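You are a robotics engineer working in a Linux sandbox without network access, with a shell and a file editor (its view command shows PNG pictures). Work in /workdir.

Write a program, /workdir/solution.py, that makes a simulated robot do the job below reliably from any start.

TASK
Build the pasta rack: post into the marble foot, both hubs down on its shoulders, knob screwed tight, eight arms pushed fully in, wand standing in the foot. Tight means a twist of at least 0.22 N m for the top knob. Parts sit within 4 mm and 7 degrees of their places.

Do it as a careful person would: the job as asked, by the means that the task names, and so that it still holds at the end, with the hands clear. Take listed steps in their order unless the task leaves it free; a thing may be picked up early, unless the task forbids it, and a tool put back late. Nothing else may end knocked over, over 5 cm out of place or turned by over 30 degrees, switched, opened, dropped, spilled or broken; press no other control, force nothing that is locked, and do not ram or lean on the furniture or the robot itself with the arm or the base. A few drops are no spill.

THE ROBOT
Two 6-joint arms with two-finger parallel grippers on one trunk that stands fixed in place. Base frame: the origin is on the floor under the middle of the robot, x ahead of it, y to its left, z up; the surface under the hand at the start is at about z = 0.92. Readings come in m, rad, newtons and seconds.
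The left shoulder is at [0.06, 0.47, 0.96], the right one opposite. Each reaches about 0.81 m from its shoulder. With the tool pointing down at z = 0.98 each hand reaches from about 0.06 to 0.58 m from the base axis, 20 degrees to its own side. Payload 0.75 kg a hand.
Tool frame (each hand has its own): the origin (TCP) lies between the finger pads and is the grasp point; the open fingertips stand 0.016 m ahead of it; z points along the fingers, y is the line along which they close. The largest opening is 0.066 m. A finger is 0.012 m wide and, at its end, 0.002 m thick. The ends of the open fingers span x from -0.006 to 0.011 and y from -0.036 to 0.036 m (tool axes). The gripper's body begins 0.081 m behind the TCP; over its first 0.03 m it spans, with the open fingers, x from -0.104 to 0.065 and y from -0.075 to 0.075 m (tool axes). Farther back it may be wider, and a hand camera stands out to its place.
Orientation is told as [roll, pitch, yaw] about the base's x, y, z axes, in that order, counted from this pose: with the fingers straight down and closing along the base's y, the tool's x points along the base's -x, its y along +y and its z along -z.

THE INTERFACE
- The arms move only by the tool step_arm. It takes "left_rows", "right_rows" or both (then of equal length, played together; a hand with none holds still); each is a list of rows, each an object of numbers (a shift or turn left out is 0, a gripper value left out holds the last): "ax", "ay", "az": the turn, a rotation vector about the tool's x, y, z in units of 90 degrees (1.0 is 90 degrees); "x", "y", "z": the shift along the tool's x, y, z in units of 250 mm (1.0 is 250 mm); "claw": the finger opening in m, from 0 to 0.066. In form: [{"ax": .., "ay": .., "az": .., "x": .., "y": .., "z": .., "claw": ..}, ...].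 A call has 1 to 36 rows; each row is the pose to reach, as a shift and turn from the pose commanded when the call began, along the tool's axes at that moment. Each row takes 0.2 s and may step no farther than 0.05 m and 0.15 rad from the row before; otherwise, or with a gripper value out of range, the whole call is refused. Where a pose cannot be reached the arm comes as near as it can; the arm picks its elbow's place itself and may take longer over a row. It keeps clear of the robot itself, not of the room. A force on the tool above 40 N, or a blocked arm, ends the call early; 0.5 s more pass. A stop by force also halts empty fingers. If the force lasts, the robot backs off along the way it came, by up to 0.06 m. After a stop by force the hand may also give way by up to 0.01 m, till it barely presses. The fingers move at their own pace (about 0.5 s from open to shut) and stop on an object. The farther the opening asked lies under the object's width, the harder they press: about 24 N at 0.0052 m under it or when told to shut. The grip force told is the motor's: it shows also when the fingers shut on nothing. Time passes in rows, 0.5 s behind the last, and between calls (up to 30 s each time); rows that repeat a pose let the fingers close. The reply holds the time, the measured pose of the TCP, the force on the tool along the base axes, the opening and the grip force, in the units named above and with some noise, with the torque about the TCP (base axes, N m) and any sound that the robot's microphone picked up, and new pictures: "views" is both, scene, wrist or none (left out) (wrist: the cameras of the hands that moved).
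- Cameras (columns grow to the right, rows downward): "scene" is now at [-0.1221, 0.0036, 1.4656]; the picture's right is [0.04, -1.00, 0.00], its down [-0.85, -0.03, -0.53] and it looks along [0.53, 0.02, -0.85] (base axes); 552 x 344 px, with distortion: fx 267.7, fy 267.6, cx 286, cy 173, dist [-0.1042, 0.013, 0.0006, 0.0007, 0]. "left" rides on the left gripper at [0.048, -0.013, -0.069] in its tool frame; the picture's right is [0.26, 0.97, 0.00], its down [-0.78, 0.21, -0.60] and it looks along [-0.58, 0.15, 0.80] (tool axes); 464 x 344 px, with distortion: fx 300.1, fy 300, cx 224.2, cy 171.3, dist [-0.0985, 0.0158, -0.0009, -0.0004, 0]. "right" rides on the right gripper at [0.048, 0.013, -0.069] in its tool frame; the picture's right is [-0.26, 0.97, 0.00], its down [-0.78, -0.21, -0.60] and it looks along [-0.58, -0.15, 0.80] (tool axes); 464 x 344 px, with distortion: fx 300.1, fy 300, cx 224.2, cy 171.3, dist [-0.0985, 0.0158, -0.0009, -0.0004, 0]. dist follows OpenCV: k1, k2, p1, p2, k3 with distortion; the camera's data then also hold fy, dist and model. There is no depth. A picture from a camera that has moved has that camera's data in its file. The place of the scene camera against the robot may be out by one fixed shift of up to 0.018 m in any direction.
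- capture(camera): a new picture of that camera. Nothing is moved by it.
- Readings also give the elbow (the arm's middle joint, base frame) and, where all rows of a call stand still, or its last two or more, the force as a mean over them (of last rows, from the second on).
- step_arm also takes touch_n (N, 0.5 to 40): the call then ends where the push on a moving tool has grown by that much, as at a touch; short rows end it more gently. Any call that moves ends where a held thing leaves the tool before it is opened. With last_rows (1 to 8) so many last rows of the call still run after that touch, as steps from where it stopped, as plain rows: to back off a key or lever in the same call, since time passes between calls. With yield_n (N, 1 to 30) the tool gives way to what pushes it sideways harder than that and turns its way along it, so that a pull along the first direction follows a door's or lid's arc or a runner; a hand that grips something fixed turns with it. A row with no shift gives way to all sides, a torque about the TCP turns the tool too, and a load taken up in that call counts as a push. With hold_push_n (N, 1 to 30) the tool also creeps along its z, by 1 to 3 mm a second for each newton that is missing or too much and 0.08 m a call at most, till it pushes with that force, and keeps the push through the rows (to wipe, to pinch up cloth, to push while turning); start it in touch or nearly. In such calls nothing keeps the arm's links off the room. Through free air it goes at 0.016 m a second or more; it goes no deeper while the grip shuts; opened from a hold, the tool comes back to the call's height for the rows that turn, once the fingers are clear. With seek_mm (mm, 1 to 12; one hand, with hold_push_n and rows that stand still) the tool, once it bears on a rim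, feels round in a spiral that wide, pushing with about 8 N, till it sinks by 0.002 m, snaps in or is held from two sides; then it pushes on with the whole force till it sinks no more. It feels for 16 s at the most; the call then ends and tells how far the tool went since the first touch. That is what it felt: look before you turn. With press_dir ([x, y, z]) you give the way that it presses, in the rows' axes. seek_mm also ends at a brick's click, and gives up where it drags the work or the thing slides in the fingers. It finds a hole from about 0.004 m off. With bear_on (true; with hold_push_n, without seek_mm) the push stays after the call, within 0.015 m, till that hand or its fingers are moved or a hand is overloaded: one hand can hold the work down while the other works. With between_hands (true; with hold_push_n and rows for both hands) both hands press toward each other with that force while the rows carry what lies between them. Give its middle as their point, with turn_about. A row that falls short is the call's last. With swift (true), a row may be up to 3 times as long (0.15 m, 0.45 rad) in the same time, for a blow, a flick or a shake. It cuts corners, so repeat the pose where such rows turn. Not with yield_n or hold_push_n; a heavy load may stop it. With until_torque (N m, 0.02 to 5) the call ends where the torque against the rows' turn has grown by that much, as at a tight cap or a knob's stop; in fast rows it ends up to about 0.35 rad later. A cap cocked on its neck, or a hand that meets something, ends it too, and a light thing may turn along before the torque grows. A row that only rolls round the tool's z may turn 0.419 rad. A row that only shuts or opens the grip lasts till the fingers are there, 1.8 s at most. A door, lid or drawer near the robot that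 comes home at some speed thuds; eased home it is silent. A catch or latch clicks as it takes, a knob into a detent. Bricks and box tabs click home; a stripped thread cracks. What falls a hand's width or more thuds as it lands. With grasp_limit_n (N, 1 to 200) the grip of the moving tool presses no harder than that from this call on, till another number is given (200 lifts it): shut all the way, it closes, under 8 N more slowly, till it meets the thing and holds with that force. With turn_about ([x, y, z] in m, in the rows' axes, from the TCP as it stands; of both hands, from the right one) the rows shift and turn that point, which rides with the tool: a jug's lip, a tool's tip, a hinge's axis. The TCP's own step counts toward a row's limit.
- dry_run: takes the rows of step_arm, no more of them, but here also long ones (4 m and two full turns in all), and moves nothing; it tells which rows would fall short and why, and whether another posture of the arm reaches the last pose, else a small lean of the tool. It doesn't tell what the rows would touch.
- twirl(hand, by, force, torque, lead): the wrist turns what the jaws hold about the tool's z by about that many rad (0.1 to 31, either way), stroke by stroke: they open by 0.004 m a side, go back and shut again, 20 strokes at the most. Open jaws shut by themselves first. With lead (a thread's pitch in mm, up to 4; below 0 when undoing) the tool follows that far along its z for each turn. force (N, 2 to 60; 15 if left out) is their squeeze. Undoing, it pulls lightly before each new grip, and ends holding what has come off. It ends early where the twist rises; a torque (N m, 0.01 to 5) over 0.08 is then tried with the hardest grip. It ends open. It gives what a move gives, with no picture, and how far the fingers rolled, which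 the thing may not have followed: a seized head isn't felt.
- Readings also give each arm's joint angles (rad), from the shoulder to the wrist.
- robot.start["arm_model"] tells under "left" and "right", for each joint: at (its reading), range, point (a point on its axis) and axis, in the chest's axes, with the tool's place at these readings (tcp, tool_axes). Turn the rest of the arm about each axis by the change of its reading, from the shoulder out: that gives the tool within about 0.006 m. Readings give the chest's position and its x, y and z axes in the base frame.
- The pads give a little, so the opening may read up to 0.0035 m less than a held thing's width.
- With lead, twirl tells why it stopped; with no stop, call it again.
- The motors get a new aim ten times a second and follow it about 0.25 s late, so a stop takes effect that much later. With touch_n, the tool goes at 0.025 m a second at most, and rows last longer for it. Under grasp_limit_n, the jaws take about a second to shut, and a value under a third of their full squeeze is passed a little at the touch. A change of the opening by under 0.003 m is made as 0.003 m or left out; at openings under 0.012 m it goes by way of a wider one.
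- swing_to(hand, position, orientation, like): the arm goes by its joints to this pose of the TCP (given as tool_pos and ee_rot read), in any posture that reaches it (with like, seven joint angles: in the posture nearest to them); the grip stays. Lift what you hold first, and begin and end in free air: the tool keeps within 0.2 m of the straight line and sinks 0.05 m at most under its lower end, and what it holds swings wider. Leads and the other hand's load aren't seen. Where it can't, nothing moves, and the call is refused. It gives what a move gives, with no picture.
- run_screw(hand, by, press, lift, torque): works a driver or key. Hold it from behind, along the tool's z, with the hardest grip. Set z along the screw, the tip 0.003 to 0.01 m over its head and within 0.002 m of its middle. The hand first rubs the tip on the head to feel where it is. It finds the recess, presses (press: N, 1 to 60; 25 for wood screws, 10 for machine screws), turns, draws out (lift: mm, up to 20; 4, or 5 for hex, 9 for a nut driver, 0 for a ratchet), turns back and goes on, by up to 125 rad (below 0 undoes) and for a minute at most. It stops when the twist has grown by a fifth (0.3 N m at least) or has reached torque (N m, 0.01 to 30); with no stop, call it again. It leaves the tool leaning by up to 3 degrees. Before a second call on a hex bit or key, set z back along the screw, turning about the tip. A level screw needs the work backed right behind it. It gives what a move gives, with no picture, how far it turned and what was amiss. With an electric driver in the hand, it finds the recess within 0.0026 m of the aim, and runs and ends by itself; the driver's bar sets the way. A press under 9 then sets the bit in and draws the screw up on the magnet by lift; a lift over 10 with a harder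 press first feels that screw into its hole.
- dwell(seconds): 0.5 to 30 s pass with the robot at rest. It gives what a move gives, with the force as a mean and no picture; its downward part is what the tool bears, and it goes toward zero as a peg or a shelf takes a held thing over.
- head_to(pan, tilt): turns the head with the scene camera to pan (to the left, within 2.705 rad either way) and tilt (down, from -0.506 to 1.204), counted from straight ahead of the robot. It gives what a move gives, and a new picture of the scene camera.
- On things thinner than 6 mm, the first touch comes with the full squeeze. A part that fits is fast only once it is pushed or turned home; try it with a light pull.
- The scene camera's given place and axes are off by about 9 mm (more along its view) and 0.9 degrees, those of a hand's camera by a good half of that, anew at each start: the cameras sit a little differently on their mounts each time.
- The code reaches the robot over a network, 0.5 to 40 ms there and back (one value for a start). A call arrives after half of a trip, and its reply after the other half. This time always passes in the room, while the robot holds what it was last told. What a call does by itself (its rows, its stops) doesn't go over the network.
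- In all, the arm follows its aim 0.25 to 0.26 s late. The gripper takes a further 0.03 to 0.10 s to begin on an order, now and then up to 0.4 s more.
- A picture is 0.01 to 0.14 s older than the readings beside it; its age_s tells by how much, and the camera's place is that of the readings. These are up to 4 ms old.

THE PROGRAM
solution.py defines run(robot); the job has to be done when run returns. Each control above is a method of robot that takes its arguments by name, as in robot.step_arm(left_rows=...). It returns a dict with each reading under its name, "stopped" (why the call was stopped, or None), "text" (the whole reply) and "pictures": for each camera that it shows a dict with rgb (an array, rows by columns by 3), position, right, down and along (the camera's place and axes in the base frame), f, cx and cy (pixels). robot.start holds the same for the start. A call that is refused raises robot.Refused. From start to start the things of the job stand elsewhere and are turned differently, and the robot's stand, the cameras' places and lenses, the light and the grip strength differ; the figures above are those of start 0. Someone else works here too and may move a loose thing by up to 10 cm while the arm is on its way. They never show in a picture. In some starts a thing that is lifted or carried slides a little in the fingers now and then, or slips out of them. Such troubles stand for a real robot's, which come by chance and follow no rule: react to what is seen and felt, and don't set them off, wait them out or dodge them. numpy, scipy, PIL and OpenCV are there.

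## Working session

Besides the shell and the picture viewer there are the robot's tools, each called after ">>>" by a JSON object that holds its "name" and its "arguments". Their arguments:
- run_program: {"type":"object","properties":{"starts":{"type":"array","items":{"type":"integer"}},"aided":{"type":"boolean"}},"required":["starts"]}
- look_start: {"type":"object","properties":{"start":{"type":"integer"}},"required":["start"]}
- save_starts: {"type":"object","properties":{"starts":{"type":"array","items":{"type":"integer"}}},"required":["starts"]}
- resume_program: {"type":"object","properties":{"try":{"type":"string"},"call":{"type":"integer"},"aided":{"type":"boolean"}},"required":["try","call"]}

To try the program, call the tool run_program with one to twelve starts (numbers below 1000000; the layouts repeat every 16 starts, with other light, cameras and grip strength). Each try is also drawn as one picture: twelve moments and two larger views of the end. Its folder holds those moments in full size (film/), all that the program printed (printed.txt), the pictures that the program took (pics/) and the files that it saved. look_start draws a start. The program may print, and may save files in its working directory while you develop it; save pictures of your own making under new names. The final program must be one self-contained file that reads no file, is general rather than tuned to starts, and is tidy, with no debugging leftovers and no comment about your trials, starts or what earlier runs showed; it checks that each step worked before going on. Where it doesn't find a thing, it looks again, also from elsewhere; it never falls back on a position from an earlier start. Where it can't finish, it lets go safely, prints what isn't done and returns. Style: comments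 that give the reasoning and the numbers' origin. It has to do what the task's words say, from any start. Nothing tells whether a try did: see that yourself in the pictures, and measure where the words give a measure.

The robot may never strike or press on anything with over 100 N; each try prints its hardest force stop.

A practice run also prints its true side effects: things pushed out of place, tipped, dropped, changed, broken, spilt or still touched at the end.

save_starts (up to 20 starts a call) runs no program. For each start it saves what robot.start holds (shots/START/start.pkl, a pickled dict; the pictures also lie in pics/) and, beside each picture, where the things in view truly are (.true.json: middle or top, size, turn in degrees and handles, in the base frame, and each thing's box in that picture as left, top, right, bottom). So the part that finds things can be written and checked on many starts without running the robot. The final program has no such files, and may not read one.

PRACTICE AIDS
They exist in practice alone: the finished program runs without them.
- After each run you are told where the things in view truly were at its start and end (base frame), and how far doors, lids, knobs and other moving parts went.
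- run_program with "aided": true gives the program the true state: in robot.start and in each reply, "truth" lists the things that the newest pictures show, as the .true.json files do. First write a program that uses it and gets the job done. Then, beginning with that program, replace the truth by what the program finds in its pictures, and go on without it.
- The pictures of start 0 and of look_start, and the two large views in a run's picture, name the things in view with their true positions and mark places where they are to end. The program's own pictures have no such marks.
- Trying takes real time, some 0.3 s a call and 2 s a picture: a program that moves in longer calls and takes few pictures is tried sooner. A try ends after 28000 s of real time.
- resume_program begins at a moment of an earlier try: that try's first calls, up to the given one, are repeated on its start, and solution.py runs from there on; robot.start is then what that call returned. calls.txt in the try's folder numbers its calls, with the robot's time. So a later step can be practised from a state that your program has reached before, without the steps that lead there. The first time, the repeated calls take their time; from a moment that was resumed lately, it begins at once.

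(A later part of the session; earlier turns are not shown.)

```bash
cd /workdir; cat src/a_math.py src/b_shapes.py src/c_belief.py
```

```text
from collections import Counter, namedtuple
from functools import lru_cache
from itertools import product

import cv2
import numpy as np
from scipy.linalg import block_diag
from scipy.spatial.transform import Rotation

MM = 0.001
DEG = np.pi / 180
UP = np.array([0.0, 0.0, 1.0])
TABLE = 0.92


# ---------------------------------------------------------------------------------------------
# Poses: 4 x 4 matrices. A "twist" is [shift, rotation vector] in the pose's own axes.
# ---------------------------------------------------------------------------------------------

def turn(axis, angle):
    """The pose (or a stack of them) that is turned about the x, y or z axis."""
    angle = np.asarray(angle, float)
    i, j = {'x': (1, 2), 'y': (2, 0), 'z': (0, 1)}[axis]
    T = np.tile(np.eye(4), angle.shape + (1, 1))
    T[..., i, i] = T[..., j, j] = np.cos(angle)
    T[..., j, i] = np.sin(angle)
    T[..., i, j] = -T[..., j, i]
    return T


def spins(count):
    return turn('z', np.arange(count) * 2 * np.pi / count)


def pose(position=(0, 0, 0), rotation=None):
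    position = np.asarray(position, float)
    T = np.tile(np.eye(4), position.shape[:-1] + (1, 1))
    T[..., :3, 3] = position
    if rotation is not None:
        T[..., :3, :3] = rotation
    return T


def rot_exp(vector):
    return Rotation.from_rotvec(vector).as_matrix()


def rot_log(matrix):
    return Rotation.from_matrix(matrix).as_rotvec()


def inverse(T):
    back = np.swapaxes(T[..., :3, :3], -1, -2)
    return pose(-(back @ T[..., :3, 3:])[..., 0], back)


def carry(T, points):
    return np.asarray(points, float) @ T[:3, :3].T + T[:3, 3]


def shifted(T, shift):
    """T moved by a shift that is given in the outer frame."""
    return pose(T[..., :3, 3] + shift, T[..., :3, :3])


def twisted(T, twist):
    return T @ pose(twist[..., :3], rot_exp(twist[..., 3:]))


def twist_between(A, B):
    D = inverse(A) @ B
    return np.concatenate([D[..., :3, 3], rot_log(D[..., :3, :3])], -1)


def adjoint(T):
    """Takes a small twist in T's axes to the outer frame, told about that frame's origin."""
    R, A = T[:3, :3], np.zeros((6, 6))
    A[:3, :3] = A[3:, 3:] = R
    A[:3, 3:] = np.cross(T[:3, 3], R.T).T
    return A


def axes_along(z, x):
    """The rotation whose z axis is z and whose x axis comes nearest to x."""
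    z = unit(z)
    y = unit(np.cross(z, x))
    return np.stack([np.cross(y, z), y, np.broadcast_to(z, y.shape)], -1)


def spread(shift, angle):
    """Six standard deviations of a twist, from mm and degrees."""
    return np.r_[np.broadcast_to(shift, 3) * MM, np.broadcast_to(angle, 3) * DEG]


def norm(v):
    return np.linalg.norm(v, axis=-1)


def unit(v):
    v = np.asarray(v, float)
    return v / np.maximum(norm(v), 1e-12)[..., None]


def wrap(angle, period=2 * np.pi):
    return (angle + period / 2) % period - period / 2


def heading(v):
    return np.arctan2(v[..., 1], v[..., 0])
# ---------------------------------------------------------------------------------------------
# Shapes. All sizes are in mm here and were measured in close pictures of the parts.
# ---------------------------------------------------------------------------------------------

class Shape:
    """Edges for the cameras to look for, and boxes for what it hides or may bump into."""

    def __init__(self, girth=1000):
        self.girth = girth * MM          # its smallest width, by which a camera tells its distance
        self.points, self.tangents = np.zeros((0, 3)), np.zeros((0, 3))
        self.boxes, self.halves, self.rounds = np.zeros((0, 4, 4)), np.zeros((0, 3)), np.zeros(0, bool)
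        self.profile = self.sides = None

    def edge(self, points, tangents):
        self.points = np.vstack([self.points, points * MM])
        self.tangents = np.vstack([self.tangents, np.broadcast_to(unit(tangents), points.shape)])

    def line(self, a, b, count):
        a, b = np.array(a, float), np.array(b, float)
        self.edge(a + (0.05 + 0.9 * (np.arange(count)[:, None] + 0.5) / count) * (b - a), b - a)

    def square(self, width, z, count, yaw=0.0):
        corners = carry(turn('z', yaw), [(x * width / 2, y * width / 2, z) for x, y in CORNERS])
        for i in range(4):
            self.line(corners[i - 1], corners[i], count)

    def ring(self, T, radius, count):
        around = turn('z', np.arange(count) * 2 * np.pi / count)
        self.edge(carry(T, radius * around[:, :3, 0]), around[:, :3, 1] @ T[:3, :3].T)

    def box(self, low, high, yaw=0.0, round_=False):
        low, high = np.array(low) * MM, np.array(high) * MM
        self.boxes = np.concatenate([self.boxes, [turn('z', yaw) @ pose((low + high) / 2)]])
        self.halves, self.rounds = np.vstack([self.halves, (high - low) / 2]), np.r_[self.rounds, round_]
        return self

    def drum(self, radius, z0, z1):
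        return self.box((-radius, -radius, z0), (radius, radius, z1), round_=True)

    def block(self, width, z0, z1, across, along, rims, yaw=0.0):
        for z in rims:
            self.square(width, z, across, yaw)
        for x, y in CORNERS:
            ends = [(x * width / 2, y * width / 2, z) for z in (z0, z1)]
            self.line(*carry(turn('z', yaw), ends), along)
        self.box((-width / 2, -width / 2, z0), (width / 2, width / 2, z1), yaw)

    def lathe(self, profile, spacing, around):
        """A turned shape from (radius, z) corners, of which only the outline is looked for."""
        self.profile, sides = np.array(profile) * MM, []
        for (r0, z0), (r1, z1) in zip(profile, profile[1:]):
            count = int((z1 - z0) / spacing + 0.7)
            for t in (np.arange(count) + 0.5) / max(count, 1):
                sides.append(((r0 + t * (r1 - r0)) * MM, (z0 + t * (z1 - z0)) * MM, (r1 - r0) / (z1 - z0)))
        self.sides = np.array(sides)
        for radius, z in profile:
            self.ring(pose(z * UP), radius, around)
        return self

    def corners(self, T):
        """Sixteen points round each of its boxes and drums, at the pose T."""
        square = np.repeat(CORNERS, 2, 0)
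        rims = np.where(self.rounds[:, None, None], spins(8)[:, :2, 0], square)
        points = np.concatenate([np.insert(rims, 2, z, -1) for z in (-1, 1)], 1) * self.halves[:, None]
        boxes = T @ self.boxes
        return points @ np.swapaxes(boxes[:, :3, :3], 1, 2) + boxes[:, None, :3, 3]

    def core(self, points):
        """For points on a turned shape, points that lie well within it."""
        inset = 0.7 * self.profile[:, 0].min()
        return np.c_[0.3 * points[:, :2], np.clip(points[:, 2], self.profile[0, 1] + inset, self.profile[-1, 1] - inset)]

    def outline(self, eye):
        """Points on the edges and their directions, for an eye at this place."""
        if self.profile is None:
            return self.points, self.tangents
        points, tangents = [self.points], [self.tangents]
        r, z, slope = self.sides.T
        graze = (r + slope * (eye[2] - z)) / max(norm(eye[:2]), 1e-6)
        for way in (1, -1):
            a = heading(eye) + way * np.arccos(np.clip(graze, -1, 1))
            points.append(np.c_[r * np.cos(a), r * np.sin(a), z][abs(graze) < 0.97])
            tangents.append(unit(np.c_[slope * np.cos(a), slope * np.sin(a), np.ones_like(a)])[abs(graze) < 0.97])
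        points, tangents = np.vstack(points), np.vstack(tangents)
        # A point is on the outline if the line of sight through it misses the body.
        along = self.profile[:, 0].max() * np.sinh(np.linspace(-3, 3, 25)) / 4
        sight = points[:, None] + along[:, None] * unit(points - eye)[:, None]
        radii, heights = self.profile.T
        depth = np.minimum(np.interp(sight[..., 2], heights, radii) - norm(sight[..., :2]),
                           np.minimum(sight[..., 2] - heights[0], heights[-1] - sight[..., 2]))
        keep = depth.max(1) < 0.1 * MM
        return points[keep], tangents[keep]


CORNERS = ((1, 1), (-1, 1), (-1, -1), (1, -1))
FOOT_TOP, TENON, SHOULDERS, POST_TOP, STUD_TIP = 35, 28, (220, 285), 314, 328
WAND_HOLE = (52, -52)
HUB, HUB_TOP, ROD, WAND, KNOB_TOP = 64, 30, 140, 165, 38
THREAD = 6      # the knob slides down the stud till it is this far over the hub; then the thread begins


def foot_shape():
    shape = Shape(150)
    shape.block(150, 0, FOOT_TOP, 14, 3, (0, FOOT_TOP))
    shape.square(19, FOOT_TOP, 4)
    shape.ring(pose(WAND_HOLE + (FOOT_TOP,)), 5.4, 10)
    return shape


def post_shape():
    """From the tenon's end up. The last square step is turned by 45 degrees."""
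    shape = Shape(26)
    shape.block(17.7, 0, TENON, 3, 4, (0,))
    shape.block(26, TENON, SHOULDERS[0], 3, 16, (TENON, SHOULDERS[0]))
    shape.block(19.6, *SHOULDERS, 3, 8, SHOULDERS[1:])
    shape.block(12.8, SHOULDERS[1], POST_TOP, 2, 4, (POST_TOP,), 45 * DEG)
    return shape.drum(3, POST_TOP, STUD_TIP)


def hub_shape(hole):
    """About its middle, for it is the same either way up."""
    shape = Shape(45)
    shape.block(HUB, -HUB_TOP / 2, HUB_TOP / 2, 8, 4, (-HUB_TOP / 2, HUB_TOP / 2))
    for way in (1, -1):
        shape.square(hole, way * HUB_TOP / 2, 4)
    for k in range(4):
        shape.ring(turn('z', k * np.pi / 2) @ pose((HUB / 2, 0, 0)) @ turn('y', np.pi / 2), 5.7, 10)
    return shape


def rod_shape():
    shape = Shape(11).drum(5.5, -ROD / 2, ROD / 2)
    return shape.lathe([(4.05, -ROD / 2), (5.5, 2 - ROD / 2), (5.5, ROD / 2 - 2), (4.05, ROD / 2)], 9, 12)


def wand_shape():
    """About its middle, the head at +z."""
    shape = Shape(10).drum(5, -WAND / 2, 55).drum(7, 55, WAND / 2)
    return shape.lathe([(3.3, -WAND / 2), (4.95, -80.5), (4.95, 52.3), (7.0, 56.8), (7.0, 78.6), (4.4, WAND / 2)], 9, 12)


def knob_shape():
    shape = Shape(30).drum(12, 0, 6).drum(9, 6, 18).drum(17, 18, KNOB_TOP)
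    return shape.lathe([(11.9, 0), (11.9, 2.7), (9, 8.3), (9.1, 15), (15.8, 21.1), (17, 31.9), (12, 38.4)], 3, 24)


def rest_shape():
    """The rods lie along its x axis, across two rails."""
    shape = Shape().box((-50, -155, 0), (50, 155, 4))
    for way in (1, -1):
        shape.box((way * 35 - 4, -155, 4), (way * 35 + 4, 155, 21))
    return shape


@lru_cache(64)
def fingers_shape(width):
    """Both fingers at this opening (m), in tool axes. The lines are their outlines in their own
    camera, and the hulls what they cover there."""
    shape = Shape()
    shape.hulls = []
    for way in (1, -1):
        def place(*points):
            return (np.array(points) + (0, width / MM / 2, 0)) * (1, way, 1)
        shape.line(*place((8.74, 2.10, 15), (15.91, 17.03, -20)), 14)
        shape.line(*place((9, -0.09, 15.34), (0.5, -0.09, 15.34)), 5)
        shape.line(*place((-1.09, -0.18, 15), (-19.11, 4.85, -35)), 14)
        for x0, x1, thick, z0, z1 in ((-2.5, 11, 3.5, 12, 16), (-5, 12, 5.5, 7, 12), (-8, 13, 10, -4, 7),
                                      (-14, 17, 17, -20, -4), (-21, 25, 28, -45, -20), (-21, 32, 36, -81, -45)):
            shape.box(*np.sort(place((x0, 0, z0), (x1, thick, z1)), 0))
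        shape.hulls += [MM * place((10.5, -1, 16), (10.5, 2, 16), (-1, -1, 16), (-1, 2, 16),
                                   (25, -1, -45), (25, 21, -45), (-21, -1, -55), (-10, 21, -55)),
                        MM * place(*[(x, y, z) for x, z in ((25, -43), (32, -52), (25, -70), (0, -70)) for y in (-1, 34)])]
    return shape


# The arm's links, each in its own frame. The gripper's body is as the task tells it.
UPPER_ARM = Shape().box((-40, -50, 0), (75, 50, 345))
FOREARM = Shape().box((-40, -50, -35), (40, 50, 325))
GRIPPER = Shape().box((-40, -75, -115), (40, 75, -81)).box((-104, -35, -140), (0, 35, -81))
GRIPPER.box((0, -35, -125), (65, 35, -69)).box((-45, -50, -225), (45, 50, -115))
# ---------------------------------------------------------------------------------------------
# What the robot believes. The arms are several degrees off their readings, so their errors, the
# cameras' mounts and the places of all parts are estimated together, in one Kalman filter.
# ---------------------------------------------------------------------------------------------

class Belief:
    def __init__(self):
        self.mean, self.cov = np.zeros(0), np.zeros((0, 0))

    def enrol(self, sigmas):
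        slot = slice(len(self.mean), len(self.mean) + len(sigmas))
        self.mean = np.pad(self.mean, (0, len(sigmas)))
        self.cov = np.pad(self.cov, (0, len(sigmas)))
        self.fade(slot, 0.0, np.diag(np.square(sigmas)))
        return slot

    def fade(self, slot, keep, doubt):
        """Keep this share of what is known of a slot, and add new doubt."""
        self.mean[slot] *= keep
        self.cov[slot] *= keep
        self.cov[:, slot] *= keep
        self.cov[slot, slot] += doubt


class Thing:
    """A part. Its pose is held in its parent's frame: a hand, another part or (None) the room."""

    def __init__(self, belief, name, shape):
        self.belief, self.name, self.shape = belief, name, shape
        self.slot = belief.enrol(np.zeros(6))
        self.parent = self.anchor = self.play = self.seat = None
        self.sought = True      # not seen where it was last; it still counts as in the way there
        self.askew = False      # has fallen, and may lie on top of other things

    @property
    def known(self):
        return self.anchor is not None and getattr(self.parent, 'known', True)

    @property
    def missing(self):
        return self.sought or not self.known

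    def put(self, parent, local, doubt, play=np.zeros(6), frame=np.eye(4)):
        """Doubt: how well this pose is known. Play: how a small knock moves it. Both are standard
        deviations in a frame that is given in the thing's own."""
        self.parent, self.anchor, self.seat, self.sought, self.askew = parent, local, None, False, False
        doubt, self.play = (adjoint(frame) @ np.diag(s ** 2) @ adjoint(frame).T for s in (doubt, play))
        self.belief.fade(self.slot, 0.0, doubt)

    def loosen(self, knocks):
        self.belief.fade(self.slot, 1.0, knocks ** 2 * self.play)

    def joined(self):
        """It and what it is seated in, down to the foot: a knock at it may move any of these."""
        return [self] + (self.parent.joined() if self.seat else [])

    def shake(self):
        """The doubt that one knock adds to its pose, in its own axes."""
        carries = [(adjoint(inverse(self.pose()) @ member.pose()), member.play) for member in self.joined()]
        return sum(A @ play @ A.T for A, play in carries)

    def local(self):
        return twisted(self.anchor, self.belief.mean[self.slot])

    def pose(self):
        return self.parent.pose() @ self.local() if self.parent else self.local()

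    def jacobian(self):
        """How its pose follows the belief, as twists in the base frame."""
        J = self.parent.jacobian() if self.parent else np.zeros((6, len(self.belief.mean)))
        J[:, self.slot] += adjoint(self.pose())
        return J


# The chain of either arm, from robot.start["arm_model"]; the right is the left's mirror image.
# The readings have a seventh joint, the third, that never moves.
SIDES = {'left': -1, 'right': 1}
MOVING = [0, 1, 3, 4, 5, 6]
ELBOW, FORE, HAND = np.array([0.059549, 0, 0.3]), 0.3, 0.1997
ELBOW_KINK = np.arctan2(ELBOW[0], ELBOW[2])
# The joints' ranges less 0.05 rad for their lag; the elbow also stays 0.13 rad short of straight.
LOWEST = np.array([-3.0, -1.76, ELBOW_KINK + 0.13, -3.0, -1.78, -3.0])
HIGHEST = np.array([3.0, 1.17, 3.05, 3.0, 2.15, 3.0])
FINGERS_DOWN = np.diag([-1.0, 1.0, -1.0])
WIDE_OPEN = 0.066


def links(side, q):
    """The frames behind each of the six joints, from the shoulder; the last is the tool's."""
    q = np.moveaxis(np.asarray(q, float), -1, 0)
    waist = turn('z', side * q[0])
    upper = waist @ turn('y', q[1])
    fore = upper @ pose(ELBOW) @ turn('y', q[2])
    rolled = fore @ pose(FORE * UP) @ turn('z', side * q[3])
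    bent = rolled @ turn('y', q[4])
    return waist, upper, fore, rolled, bent, bent @ turn('z', side * q[5]) @ pose(HAND * UP)


def postures(side, T):
    """The two sets of joint angles (elbow up, wrist either way) for a tool pose, or NaN."""
    wrist = T[..., :3, 3] - HAND * T[..., :3, 2]
    out, upper = norm(wrist[..., :2]), norm(ELBOW)
    fold = ((wrist ** 2).sum(-1) - upper ** 2 - FORE ** 2) / (2 * upper * FORE)
    fold = np.arccos(np.where(abs(fold) < 1, fold, np.nan))
    lean = np.arctan2(out, wrist[..., 2]) - np.arctan2(FORE * np.sin(fold), upper + FORE * np.cos(fold))
    M = inverse(turn('z', heading(wrist)) @ turn('y', lean + fold)) @ T
    return np.stack([np.stack([
        side * heading(wrist), lean - ELBOW_KINK, fold + ELBOW_KINK,
        side * np.arctan2(way * M[..., 1, 2], way * M[..., 0, 2]),
        way * np.arccos(np.clip(M[..., 2, 2], -1, 1)),
        side * np.arctan2(way * M[..., 2, 1], -way * M[..., 2, 0])], -1) for way in (1, -1)], -2)


def joint_twists(side, frames):
    """What a turn of each joint does, as twists in the frames' outer frame."""
    axes = np.array([f[:3, k] * (side if k == 2 else 1) for f, k in zip(frames, (2, 1, 1, 2, 1, 2))])
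    return np.c_[np.cross([f[:3, 3] for f in frames], axes), axes].T


class Arm:
    # What is left over after joint offsets and the shoulder's place: it changes with the posture.
    SLOP = spread(0.45, 0.1)
    # The cameras' nominal places on the grippers, as the readings give them.
    MOUNTS = {'left': pose((0.04813, -0.01279, -0.06997), rot_exp([-0.54348, -0.41855, 1.26322])),
              'right': pose((0.04801, 0.01254, -0.06979), rot_exp([-0.44817, -0.58284, 1.75862]))}

    def __init__(self, belief, name):
        self.belief, self.name, self.side = belief, name, SIDES[name]
        self.shoulder = pose((0.06, -0.47 * self.side, 0.96))
        self.offsets = belief.enrol(np.array([1.2, 1.0, 1.2, 3.0, 3.0, 3.5]) * DEG)
        self.base = belief.enrol(spread(5, (0.45, 0.45, 0)))
        self.slop = belief.enrol(self.SLOP)
        self.mount = belief.enrol(spread((3.5, 4, 7), 0.45))
        self.fingers = Thing(belief, 'fingers', None)
        self.fingers.put(self, np.eye(4), spread(0.05, 0.02))
        self.q = self.aim = self.width = self.grip = self.force = self.moment = None
        self.claw = self.opening = self.held_width = WIDE_OPEN

    def read(self, reply):
        """Take up new readings. The told TCP is finer than the told joints, so it refines them."""
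        told = {key[len(self.name) + 1:]: value for key, value in reply.items() if key.startswith(self.name + '_')}
        q = np.array(told['joint angles'])[MOVING]
        frames = [self.shoulder @ f for f in links(self.side, q)]
        tool = pose(told['tool_pos'], Rotation.from_euler('xyz', told['ee_rot']).as_matrix() @ FINGERS_DOWN)
        weight = 1 / spread(0.08, 0.04)
        J = adjoint(inverse(frames[-1])) @ joint_twists(self.side, frames) * weight[:, None]
        q += np.linalg.solve(J.T @ J + np.eye(6) / 0.0006 ** 2, J.T @ (weight * twist_between(frames[-1], tool)))
        if self.q is not None:
            keep = np.exp(-norm(q - self.q) / 1.5)
            self.belief.fade(self.slop, keep, np.diag(self.SLOP ** 2) * (1 - keep ** 2))
        self.q, self.width, self.grip = q, told['gripper_width'], told['finger_force']
        self.force, self.moment = np.array(told.get('mean force', told['wrist_force'])), np.array(told['moment'])
        self.fingers.shape = fingers_shape(self.width)

    def true_base(self):
        return twisted(self.shoulder, self.belief.mean[self.base])

    def frames(self, q):
        base = self.true_base()
        return [base @ f for f in links(self.side, q + self.belief.mean[self.offsets])]

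    def pose(self, q=None):
        """Where the tool truly is at these readings."""
        return twisted(self.frames(self.q if q is None else q)[-1], self.belief.mean[self.slop])

    def jacobian(self, q=None):
        frames = self.frames(self.q if q is None else q)
        J = np.zeros((6, len(self.belief.mean)))
        J[:, self.offsets] = joint_twists(self.side, frames)
        J[:, self.base] = adjoint(self.shoulder)
        J[:, self.slop] = adjoint(frames[-1])
        return J

    def lens(self):
        return twisted(self.MOUNTS[self.name], self.belief.mean[self.mount])

    def solve(self, T):
        """The two readings at which the tool truly is at T; NaN for one that is out of range."""
        slop = twisted(np.eye(4), self.belief.mean[self.slop])
        q = wrap(postures(self.side, inverse(self.true_base()) @ T @ inverse(slop)) - self.belief.mean[self.offsets])
        return np.where(((q > LOWEST) & (q < HIGHEST)).all(-1, keepdims=True), q, np.nan)

    def solve_near(self, T, q):
        """The reading for T in the posture of q, or NaN."""
        both = self.solve(T)
        gaps = np.nan_to_num(abs(both - q[..., None, :]).max(-1), nan=9.0)
        best = np.take_along_axis(both, gaps.argmin(-1)[..., None, None], -2)[..., 0, :]
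        return np.where(gaps.min(-1)[..., None] < 1.4, best, np.nan)

    def ease(self, q):
        """How far (rad) a posture is from joint stops and from a straight wrist or elbow."""
        true = q + self.belief.mean[self.offsets]
        return np.nan_to_num(np.min([(q - LOWEST).min(-1), (HIGHEST - q).min(-1), true[..., 2] - LOWEST[2],
                                     abs(true[..., 4]) - 0.15, abs(q[..., 4]) - 0.15], 0), nan=-1.0)
```

```bash
cd /workdir; cat src/d_space.py src/e_motion.py src/g_finding.py
```

```text
# ---------------------------------------------------------------------------------------------
# Free space. Everything is a set of boxes, and ways are planned in joint space.
# ---------------------------------------------------------------------------------------------

class Stuck(Exception):
    """A step didn't work; the caller may look again and try anew."""


FAR = 0.04      # gaps are only worked out up to this
# Besides the worktop and the robot's own stand: the kitchen's things stand behind the parts, a
# row of low ones first, then jugs and machines. Their zones are kept free as a whole.
WORKTOP = Shape().box((200, -1200, 0), (1500, 1200, 920))
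ROOM = Shape().box((-400, -700, 0), (200, 700, 890)).box((-400, -130, 0), (0, 130, 1700))
ROOM.box((690, -900, 0), (1500, 900, 1400)).box((540, -900, 0), (700, -230, 1090))
BACK_ROW = Shape().box((550, -230, 0), (700, 900, 990))
PLINTH = Shape().box((-170, -90, -80), (90, 90, 45))


def boxes_of(shape, T):
    return T[..., None, :, :] @ shape.boxes, shape.halves


def joined(sets):
    return np.concatenate([s[0] for s in sets], -3), np.concatenate([s[1] for s in sets])


def gaps_between(moving, others):
    """For each of n placings of a set of boxes, its least gap to the other boxes.

    The gap is the widest separation along the 15 axes that can part two boxes."""
    (A, half_a), (B, half_b) = moving, others
    B = np.broadcast_to(B, (len(A),) + B.shape[-3:])
    reach_a, reach_b = (np.einsum('nkij,kj->nki', abs(T[..., :3, :3]), h) for T, h in ((A, half_a), (B, half_b)))
    apart = abs(A[:, :, None, :3, 3] - B[:, None, :, :3, 3]) - reach_a[:, :, None] - reach_b[:, None]
    n, i, j = np.nonzero((apart < FAR).all(-1))
    D = inverse(A[n, i]) @ B[n, j]
    own, their = np.broadcast_to(np.eye(3), (len(n), 3, 3)), np.swapaxes(D[:, :3, :3], 1, 2)
    axes = unit(np.concatenate([own, their, np.cross(own[:, :, None], their[:, None]).reshape(-1, 9, 3)], 1))
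    gap = (abs(axes @ D[:, :3, 3:]) - abs(axes) @ half_a[i, :, None]
           - abs(axes @ D[:, :3, :3]) @ half_b[j, :, None])[..., 0]
    least = np.full(len(A), FAR)
    np.minimum.at(least, n, np.where(norm(axes) > 0.5, gap, -1.0).max(1))
    return least


def hand_boxes(tool, width):
    """The gripper's body and its fingers, as two sets."""
    return boxes_of(GRIPPER, tool), boxes_of(fingers_shape(width), tool)


def arm_boxes(arm, q, width):
    frames = arm.frames(q)
    return joined([boxes_of(UPPER_ARM, frames[1]), boxes_of(FOREARM, frames[2]), *hand_boxes(frames[-1], width)])


class Space:
    """What one arm may bump into, with the fingers this wide and these (shape, pose) loads."""

    def __init__(self, arm, obstacles, width, loads=(), touched=()):
        self.arm, self.width, self.loads = arm, width, loads
        self.obstacles = joined(obstacles)
        self.touched = joined(touched) if touched else None     # these only fingers and load may touch
        self.plinth = boxes_of(PLINTH, arm.shoulder)

    def gaps(self, q, fine=1):
        """The least gap at each posture; that of fingers and load counts fine times."""
        frames = self.arm.frames(np.atleast_2d(q))
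        body, fingers = hand_boxes(frames[-1], self.width)
        upper, fore = boxes_of(UPPER_ARM, frames[1]), boxes_of(FOREARM, frames[2])
        loads = [boxes_of(shape, frames[-1] @ T) for shape, T in self.loads]
        hand = joined([body, fingers] + loads)
        gaps = [gaps_between(joined([upper, fore, body]), self.obstacles),
                gaps_between(joined([fingers] + loads), self.obstacles) * fine,
                gaps_between(hand, self.plinth), gaps_between(hand, upper)]
        if loads:
            gaps.append(gaps_between(joined(loads), fore))
        if self.touched:
            gaps.append(gaps_between(joined([upper, fore, body]), self.touched))
        return np.min(gaps, 0)

    def route(self, start, goal, margin, random):
        """Joint angles to go by, from start to goal (RRT-connect, then shortcuts), or None."""
        ends = np.array([start, goal])
        at_ends = np.minimum(self.gaps(ends) - 1.5 * MM, margin)

        def free(a, b):
            q = np.linspace(a, b, int(abs(b - a) @ SWEEP / 0.012) + 2)
            # Near its ends a way may be as tight as they are.
            from_ends = abs(q[:, None] - ends) @ SWEEP
            needed = np.minimum(margin, (at_ends + 0.1 * np.maximum(from_ends - 0.03, 0)).min(1))
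            return all((self.gaps(q[part]) >= needed[part]).all()
                       for part in (slice(2, None, 5), np.arange(len(q)) % 5 != 2) if len(q[part]))

        if free(start, goal):
            return [start, goal]
        trees = [([start], [None]), ([goal], [None])]
        for attempt in range(900):
            (nodes, parents), (others, _) = trees[attempt % 2], trees[1 - attempt % 2]
            wish = np.clip(start + random.random() * (goal - start) + random.normal(size=6) * ROAM, LOWEST, HIGHEST)
            near = int((abs(nodes - wish) @ SWEEP).argmin())
            new = nodes[near] + (wish - nodes[near]) * min(1, random.uniform(0.05, 0.4) / (abs(wish - nodes[near]) @ SWEEP))
            if not free(nodes[near], new):
                continue
            nodes.append(new)
            parents.append(near)
            meet = int((abs(others - new) @ SWEEP).argmin())
            if free(new, others[meet]):
                way = []
                for (nodes, parents), k in zip(trees, (len(nodes) - 1, meet)[::1 - 2 * (attempt % 2)]):
                    way.reverse()
                    while k is not None:
                        way.append(nodes[k])
                        k = parents[k]
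                return self.shortened(way, free)
        return None

    @staticmethod
    def shortened(way, free):
        short, k = [way[0]], 0
        while k < len(way) - 1:
            k = next(j for j in range(len(way) - 1, k, -1) if j == k + 1 or free(way[k], way[j]))
            short.append(way[k])
        for _ in range(3):
            for k in range(1, len(short) - 1):
                nearer = short[k] + 0.35 * ((short[k - 1] + short[k + 1]) / 2 - short[k])
                if free(short[k - 1], nearer) and free(nearer, short[k + 1]):
                    short[k] = nearer
        return short


SWEEP = np.array([0.6, 0.6, 0.45, 0.2, 0.22, 0.12])     # m that the hand sweeps per rad of each joint
ROAM = np.array([0.4, 0.5, 0.5, 0.8, 0.8, 0.8])
# ---------------------------------------------------------------------------------------------
# Moving. A joint stands still while its aim moves within a band of friction, and trails the aim
# by that band's edge. So every aim is set ahead by the edge, and the edges are learnt as it goes.
# ---------------------------------------------------------------------------------------------

class Motion:
    BAND = np.array([0.002, 0.013, 0.007, 0.002, 0.004, 0.002])     # half its width, in rad
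    STILL = 0.00015 / SWEEP

    def __init__(self, robot, arms):
        self.robot, self.arms = robot, arms
        self.reply = None
        self.edges = {arm: np.zeros((2, 6)) for arm in arms}        # learnt, going up and down
        self.ways = {arm: np.zeros(6) for arm in arms}
        self.take(robot.start)

    def take(self, reply):
        self.reply = reply
        for arm in self.arms:
            arm.read(reply)

    def lag(self, arm, q, ways):
        """Reading minus aim for joints that have last moved these ways (1, -1 or 0: not known)."""
        _, _, fore, rolled, _, tool = links(arm.side, q)
        out = [float(f[:3, 3] @ turn('z', arm.side * q[0])[:3, 0]) for f in (fore, rolled, tool)]
        sag = np.array([0, 0.02 * out[0] + 0.02 * out[1] + 0.012 * out[2], 0.0065, 0, 0, 0])
        up, down = self.edges[arm]
        return sag - ways * self.BAND + (up + down) / 2 + ways * (up - down) / 2

    def told_pose(self, arm, q):
        return arm.shoulder @ links(arm.side, q)[-1]

    def sync(self, arm):
        """Make the aim known again: swing_to is the one call that takes it outright."""
        aim = np.clip(arm.q - self.lag(arm, arm.q, np.zeros(6)), LOWEST, HIGHEST)
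        T = self.told_pose(arm, aim)
        angles = Rotation.from_matrix(T[:3, :3] @ FINGERS_DOWN).as_euler('xyz')
        try:
            self.take(self.robot.swing_to(hand=arm.name, position=T[:3, 3].tolist(), orientation=angles.tolist(),
                                          like=np.insert(aim, 2, 0.0).tolist()))
        except self.robot.Refused:
            aim = arm.q.copy()      # which is where a stop leaves it
        arm.aim, self.ways[arm] = aim, np.zeros(6)

    def play(self, arm, aims, **options):
        """Send joint aims as rows, split to stay under 0.05 m and 0.15 rad a row and 36 a call."""
        rows = [arm.aim]
        for aim in aims:
            step = twist_between(self.told_pose(arm, rows[-1]), self.told_pose(arm, aim))
            count = int(max(norm(step[:3]) / 0.04, norm(step[3:]) / 0.125, abs(aim - rows[-1]).max() / 0.16)) + 1
            rows += list(np.linspace(rows[-1], aim, count + 1)[1:])
        views = options.pop('views', 'none')
        for first in range(1, len(rows), 36):
            batch = np.array(rows[first:first + 36])
            steps = twist_between(self.told_pose(arm, arm.aim), self.told_pose(arm, batch))
            steps /= [0.25] * 3 + [np.pi / 2] * 3
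            sent = [dict(zip(('x', 'y', 'z', 'ax', 'ay', 'az'), step.tolist()), claw=arm.claw) for step in steps]
            self.take(self.robot.step_arm(**{arm.name + '_rows': sent}, **options,
                                          views=views if first + 36 >= len(rows) else 'none'))
            arm.aim = batch[-1]
            short = any(key.startswith(arm.name + ' hand') for key in self.reply)
            if self.reply['stopped'] or short or abs(arm.q - arm.aim).max() > 0.3:
                arm.aim, self.ways[arm] = None, np.zeros(6)
                raise Stuck(f'the {arm.name} arm was stopped: {self.reply["stopped"] or "out of reach"}')

    def follow(self, arm, path, hold=0, learn=0.6, **options):
        """Lead the joints through these readings, one row each, then hold still for some rows."""
        if arm.aim is None:
            self.sync(arm)
        at, aim, ways, aims = arm.q, arm.aim, self.ways[arm], []
        for q in path:
            moves = abs(q - at) > self.STILL
            ways = np.where(moves, np.sign(q - at), ways)
            aim, at = np.where(moves, q - self.lag(arm, q, ways), aim), np.where(moves, q, at)
            aims.append(aim)
        moved, travel = at != arm.q, norm(at - arm.q)
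        self.play(arm, aims + [aim] * hold, **options)
        self.ways[arm] = ways
        surprise = np.where(moved, arm.q - aim - self.lag(arm, arm.q, ways), 0) * learn
        # After a long way the sag has changed, which moves both edges; else only the one in use.
        shared = min(travel / 0.5, 0.7)
        self.edges[arm] += surprise * np.array([np.where(ways > 0, 1, shared), np.where(ways < 0, 1, shared)])
        self.edges[arm] = np.clip(self.edges[arm], -0.025, 0.025)

    def travel(self, arm, way, **options):
        """Go along a planned way, with a halt at each corner so that it isn't cut."""
        path = []
        for a, b in zip(way, way[1:]):
            tools = self.told_pose(arm, np.linspace(a, b, 9))
            steps = twist_between(tools[:-1], tools[1:])
            count = int(8 * max(norm(steps[:, :3]).max() / 0.036, norm(steps[:, 3:]).max() / 0.115)) + 2
            path += [a + (b - a) * t for t in np.r_[0.3, 1:count, count - 0.3, count, count] / count]
        self.follow(arm, path, **options)

    def line(self, arm, goal, step):
        """Readings along the straight way to a true pose, in steps (m) of at most this length."""
        start = arm.pose()
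        whole = twist_between(start, goal)
        count = int(max(norm(whole[:3]), 0.2 * norm(whole[3:])) / step) + 1
        path = [arm.q]
        for T in twisted(start, np.arange(1, count + 1)[:, None] / count * whole):
            path.append(arm.solve_near(T, path[-1]))
        if np.isnan(path).any():
            raise Stuck(f'the {arm.name} arm cannot go straight to its goal')
        return path[1:]

    def glide(self, arm, goal, step=0.012, **options):
        self.follow(arm, self.line(arm, goal, step), **options)

    def miss(self, arm, goal, point=(0, 0, 0)):
        """How far a point that rides with the tool is from its goal; 1 degree counts as 1.5 mm."""
        tool = arm.pose()
        return max(norm(carry(tool, point) - carry(goal, point)), norm(twist_between(tool, goal)[3:]) * 1.5 * MM / DEG)

    def settle(self, arm, goal, within=0.4 * MM, point=(0, 0, 0), tries=5):
        for _ in range(tries):
            if self.miss(arm, goal, point) < within:
                break
            self.glide(arm, goal, hold=1)

    def fingers(self, arm, width, rows=3, **options):
        if arm.aim is None:
            self.sync(arm)
        arm.claw = float(np.clip(width, 0, WIDE_OPEN))
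        self.play(arm, [arm.aim] * rows, **options)
# ---------------------------------------------------------------------------------------------
# Finding. Colour proposes places on the table; the fit of the edges decides between them.
# ---------------------------------------------------------------------------------------------

ASKEW = 15      # mm: a fallen part lies between the table and the foot's top, which is 35 mm higher


def ramp(value, low, high):
    return np.clip((value - low) / (high - low), 0, 1)


class Plan:
    """A picture as a map of the table, in cells of 3 mm, as far as the arms reach."""
    CELL = 3 * MM
    GRID = np.stack(np.meshgrid(np.arange(0.2, 0.71, CELL), np.arange(-0.72, 0.72, CELL), indexing='ij'), -1)

    def __init__(self, view):
        self.view = view
        uv, shown = self.pixels(TABLE)
        logs = np.log(view.image + 8)
        near = shown & (self.GRID[..., 0] > 0.26) & (self.GRID[..., 0] < 0.55) & (abs(self.GRID[..., 1]) < 0.55)
        table = cv2.remap(logs, uv, None, cv2.INTER_LINEAR)[near if near.any() else shown]
        # Told as ratios to the orange table's, colours hardly change with exposure and colour cast.
        red, green, blue = np.moveaxis(logs - np.median(table, 0), -1, 0)
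        self.warmth = red - blue
        self.stuffs = {'marble': ramp(blue - red, 0.35, 0.6) * ramp(green, 0.0, 0.3),
                       'pale': ramp(1.2 * green - red, 0.07, 0.2) * ramp(green, -0.1, 0.2),
                       'dark': (ramp(red + 0.45 * blue - 1.6 * green, 0.06, 0.17)
                                * ramp(blue - red, 0.55, 0.35) * ramp(red - green, 0.55, 0.4)),
                       'red': ramp(red - green, 0.25, 0.45)}

    def pixels(self, height):
        X = carry(inverse(self.view.pose), np.dstack([self.GRID, np.full(self.GRID.shape[:2], height)]))
        uv = self.view.project(X)
        return uv.astype(np.float32), (X[..., 2] > 0.02) & (abs(X[..., :2]).max(-1) < 1.5 * X[..., 2]) & self.view.shows(uv)

    def outline(self, shape, T):
        """The pixels that a shape covers."""
        mask = np.zeros(self.view.free.shape, np.uint8)
        for corners in shape.corners(inverse(self.view.pose) @ T):
            if (corners[:, 2] > 0.02).all():
                cv2.fillConvexPoly(mask, cv2.convexHull(np.round(self.view.project(corners) * 8).astype(np.int32)), 1, shift=3)
        return mask

    def unexplained(self, stuff, members):
        """Where this stuff shows, other than on known things. What lies on the foot is warmer than its marble."""
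        shows = self.stuffs[stuff]
        for owner, shape, T in self.view.solids:
            if owner not in members and getattr(owner, 'stuff', True):
                covered = cv2.dilate(self.outline(shape, T), np.ones((3, 3))) > 0
                if owner and owner.stuff == 'marble' and covered.any():
                    covered &= self.warmth < np.median(self.warmth[covered]) + 0.12
                shows = shows * ~covered
        return shows

    def spots(self, members, count):
        """The likeliest shifts and turns on the table for these things together: {thing: its
        pose about the origin}. Each is scored by its colour within its outline, less that round it."""
        corners = {thing: thing.shape.corners(T) for thing, T in members.items()}
        points = np.vstack([c.reshape(-1, 3) for c in corners.values()])
        low, high, radius = points[:, 2].min(), points[:, 2].max(), norm(points[:, :2]).max()
        uv, shown = self.pixels((low + high) / 2)
        maps = {stuff: cv2.remap(self.unexplained(stuff, members).astype(np.float32), uv, None, cv2.INTER_LINEAR) * shown
                for stuff in {thing.stuff for thing in members}}
        gap = int(0.4 * (high - low) / self.CELL)       # seen at a slant, its sides stand out by about this
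        half = int(radius / self.CELL) + gap + 4
        best, yaws = np.full(shown.shape, -1.0), np.zeros(shown.shape)
        for yaw in np.arange(0, 2 * np.pi, 6 * MM / radius):
            score = 0
            for stuff, map_ in maps.items():
                inside = np.zeros((2 * half + 1,) * 2, np.uint8)
                for box in (box for thing in members if thing.stuff == stuff for box in corners[thing]):
                    cells = carry(turn('z', yaw), box)[:, 1::-1] / self.CELL + half
                    cv2.fillConvexPoly(inside, cv2.convexHull(np.round(cells * 8).astype(np.int32)), 1, shift=3)
                near, far = (cv2.dilate(inside, np.ones((3, 3)), iterations=n).astype(np.float32) for n in (gap, gap + 3))
                kernel = inside / inside.sum() - (far - near) / (far - near).sum()
                score = score + cv2.filter2D(map_, -1, kernel.astype(np.float32), borderType=cv2.BORDER_REPLICATE) / len(maps)
            yaws[score > best], best = yaw, np.maximum(best, score)
        found = []
        best[(self.GRID[..., 0] < 0.23) | (self.GRID[..., 0] > 0.68)] = -1
        while len(found) < count and best.max() > 0.12:
            cell = np.unravel_index(best.argmax(), best.shape)
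            found.append((best[cell], pose(np.r_[self.GRID[cell], 0]) @ turn('z', yaws[cell])))
            best[norm(self.GRID - self.GRID[cell]) < 0.025] = -1
        return found

    def contrast(self, thing, T):
        """The same score in the picture itself, for a pose that has been fitted."""
        inside = self.outline(thing.shape, T) * self.view.free
        around = cv2.dilate(inside, np.ones((9, 9))) - cv2.dilate(inside, np.ones((3, 3)))
        stuff = self.unexplained(thing.stuff, [thing])
        return np.sum(stuff * inside) / max(inside.sum(), 1) - np.sum(stuff * around) / max(around.sum(), 1)

    def raised(self, part, T):
        """The pose that shows like T, but lies 20 mm higher."""
        sight = self.view.pose[:3, 3] - carry(T, part.middle)
        return shifted(T, sight / sight[2] * 0.02)

    def darkness(self, point):
        """How dark a spot is against the 9 mm round it, from 0 to 1."""
        ring = point + 0.011 * spins(8)[:, :3, 0]
        uv = self.view.project(carry(inverse(self.view.pose), np.vstack([point + 0.002 * spins(8)[:, :3, 0], ring])))
        grey = cv2.remap(self.view.image, uv[None].astype(np.float32), None, cv2.INTER_LINEAR)[0].sum(1)
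        return 1 - grey[:8].mean() / np.median(grey[8:]) if self.view.shows(uv).all() else 0.0


def find_in_hand(eyes, view, part):
    """Search for a held part that has swung far about the line between the pads, or slid far along its length."""
    take_back, arm, local, found = eyes.remember(), part.parent, part.local(), []
    guesses = [(turn('y', angle) @ local, 2 * abs(angle)) for angle in np.arange(-105, 106, 15) * DEG]
    guesses += [(local @ pose(slide * UP), 30 * abs(slide)) for slide in np.linspace(-0.7, 0.7, 14) * part.shape.halves.max()]
    for guess, cost in guesses:
        part.clasp(arm, guess)
        fit = eyes.match(view, part, 5)[0]
        if fit and fit.quality > eyes.GOOD + 4 / fit.count:
            found.append((fit.merit - cost, twisted(part.local(), fit.twist)))
    if found:
        part.clasp(arm, max(found, key=lambda f: f[0])[1])
        part.loosen(3)
        if eyes.measure(view, part):
            return True
    take_back()
    return False


def find(eyes, view, part, stray=False):
    """Search the table for a part, with what it carries; if it isn't there, nothing is changed.
    A stray one may have fallen: it can lie on any side, and be propped up on something."""
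    take_back, was = eyes.remember(), part.pose() if part.known else None
    part.sought = True
    view.pose, view.solids = eyes.viewpoint(view.eye)[0], eyes.solids(view.eye)
    plan, found = Plan(view), []
    load = [other for other in eyes.things if other.parent is part]
    for resting in part.restings[:None if stray else 1]:
        members = {part: resting} if part.stuff else {other: resting @ other.local() for other in load}
        for score, spot in plan.spots(members, 5) if members else []:
            if not part.stuff:
                found.append((score + 0.7, spot @ resting))
                continue
            for T in spot @ spins(2) @ resting:
                for T, askew in [(T, 0), (plan.raised(part, T), ASKEW)][:1 + stray]:
                    part.lay(T, 6, askew)
                    fit = eyes.match(view, part, guessed=part)[0]
                    if fit and fit.quality > eyes.GOOD:
                        contrast = plan.contrast(part, twisted(T, fit.twist))
                        found.append((fit.quality - 2 / fit.count + 0.5 * contrast - 0.004 * (fit.surprise + askew), T))
    for score, T in sorted(found, key=lambda f: -f[0]):
        part.lay(T, 6 if part.stuff else 3, ASKEW * stray)
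        if score < 0.75 or not any(eyes.measure(view, member, guessed=part) for member in members):
            continue
        if part.name != 'foot':
            return True
        # Only the wand's hole tells the foot's corners apart. It is dark by 0.4, a vein by 0.1.
        # A foot that was known before has turned by less than 45 degrees since.
        turns = part.pose() @ spins(4)
        signs = np.array([plan.darkness(carry(T, np.array([*WAND_HOLE, FOOT_TOP]) * MM)) for T in turns])
        if load:
            signs = turns[:, :3, 0] @ was[:3, 0]
        part.lay(turns[signs.argmax()], 2)
        if signs.max() > 0.22 and eyes.measure(view, part, guessed=part):
            return True
    take_back()
    return False
```

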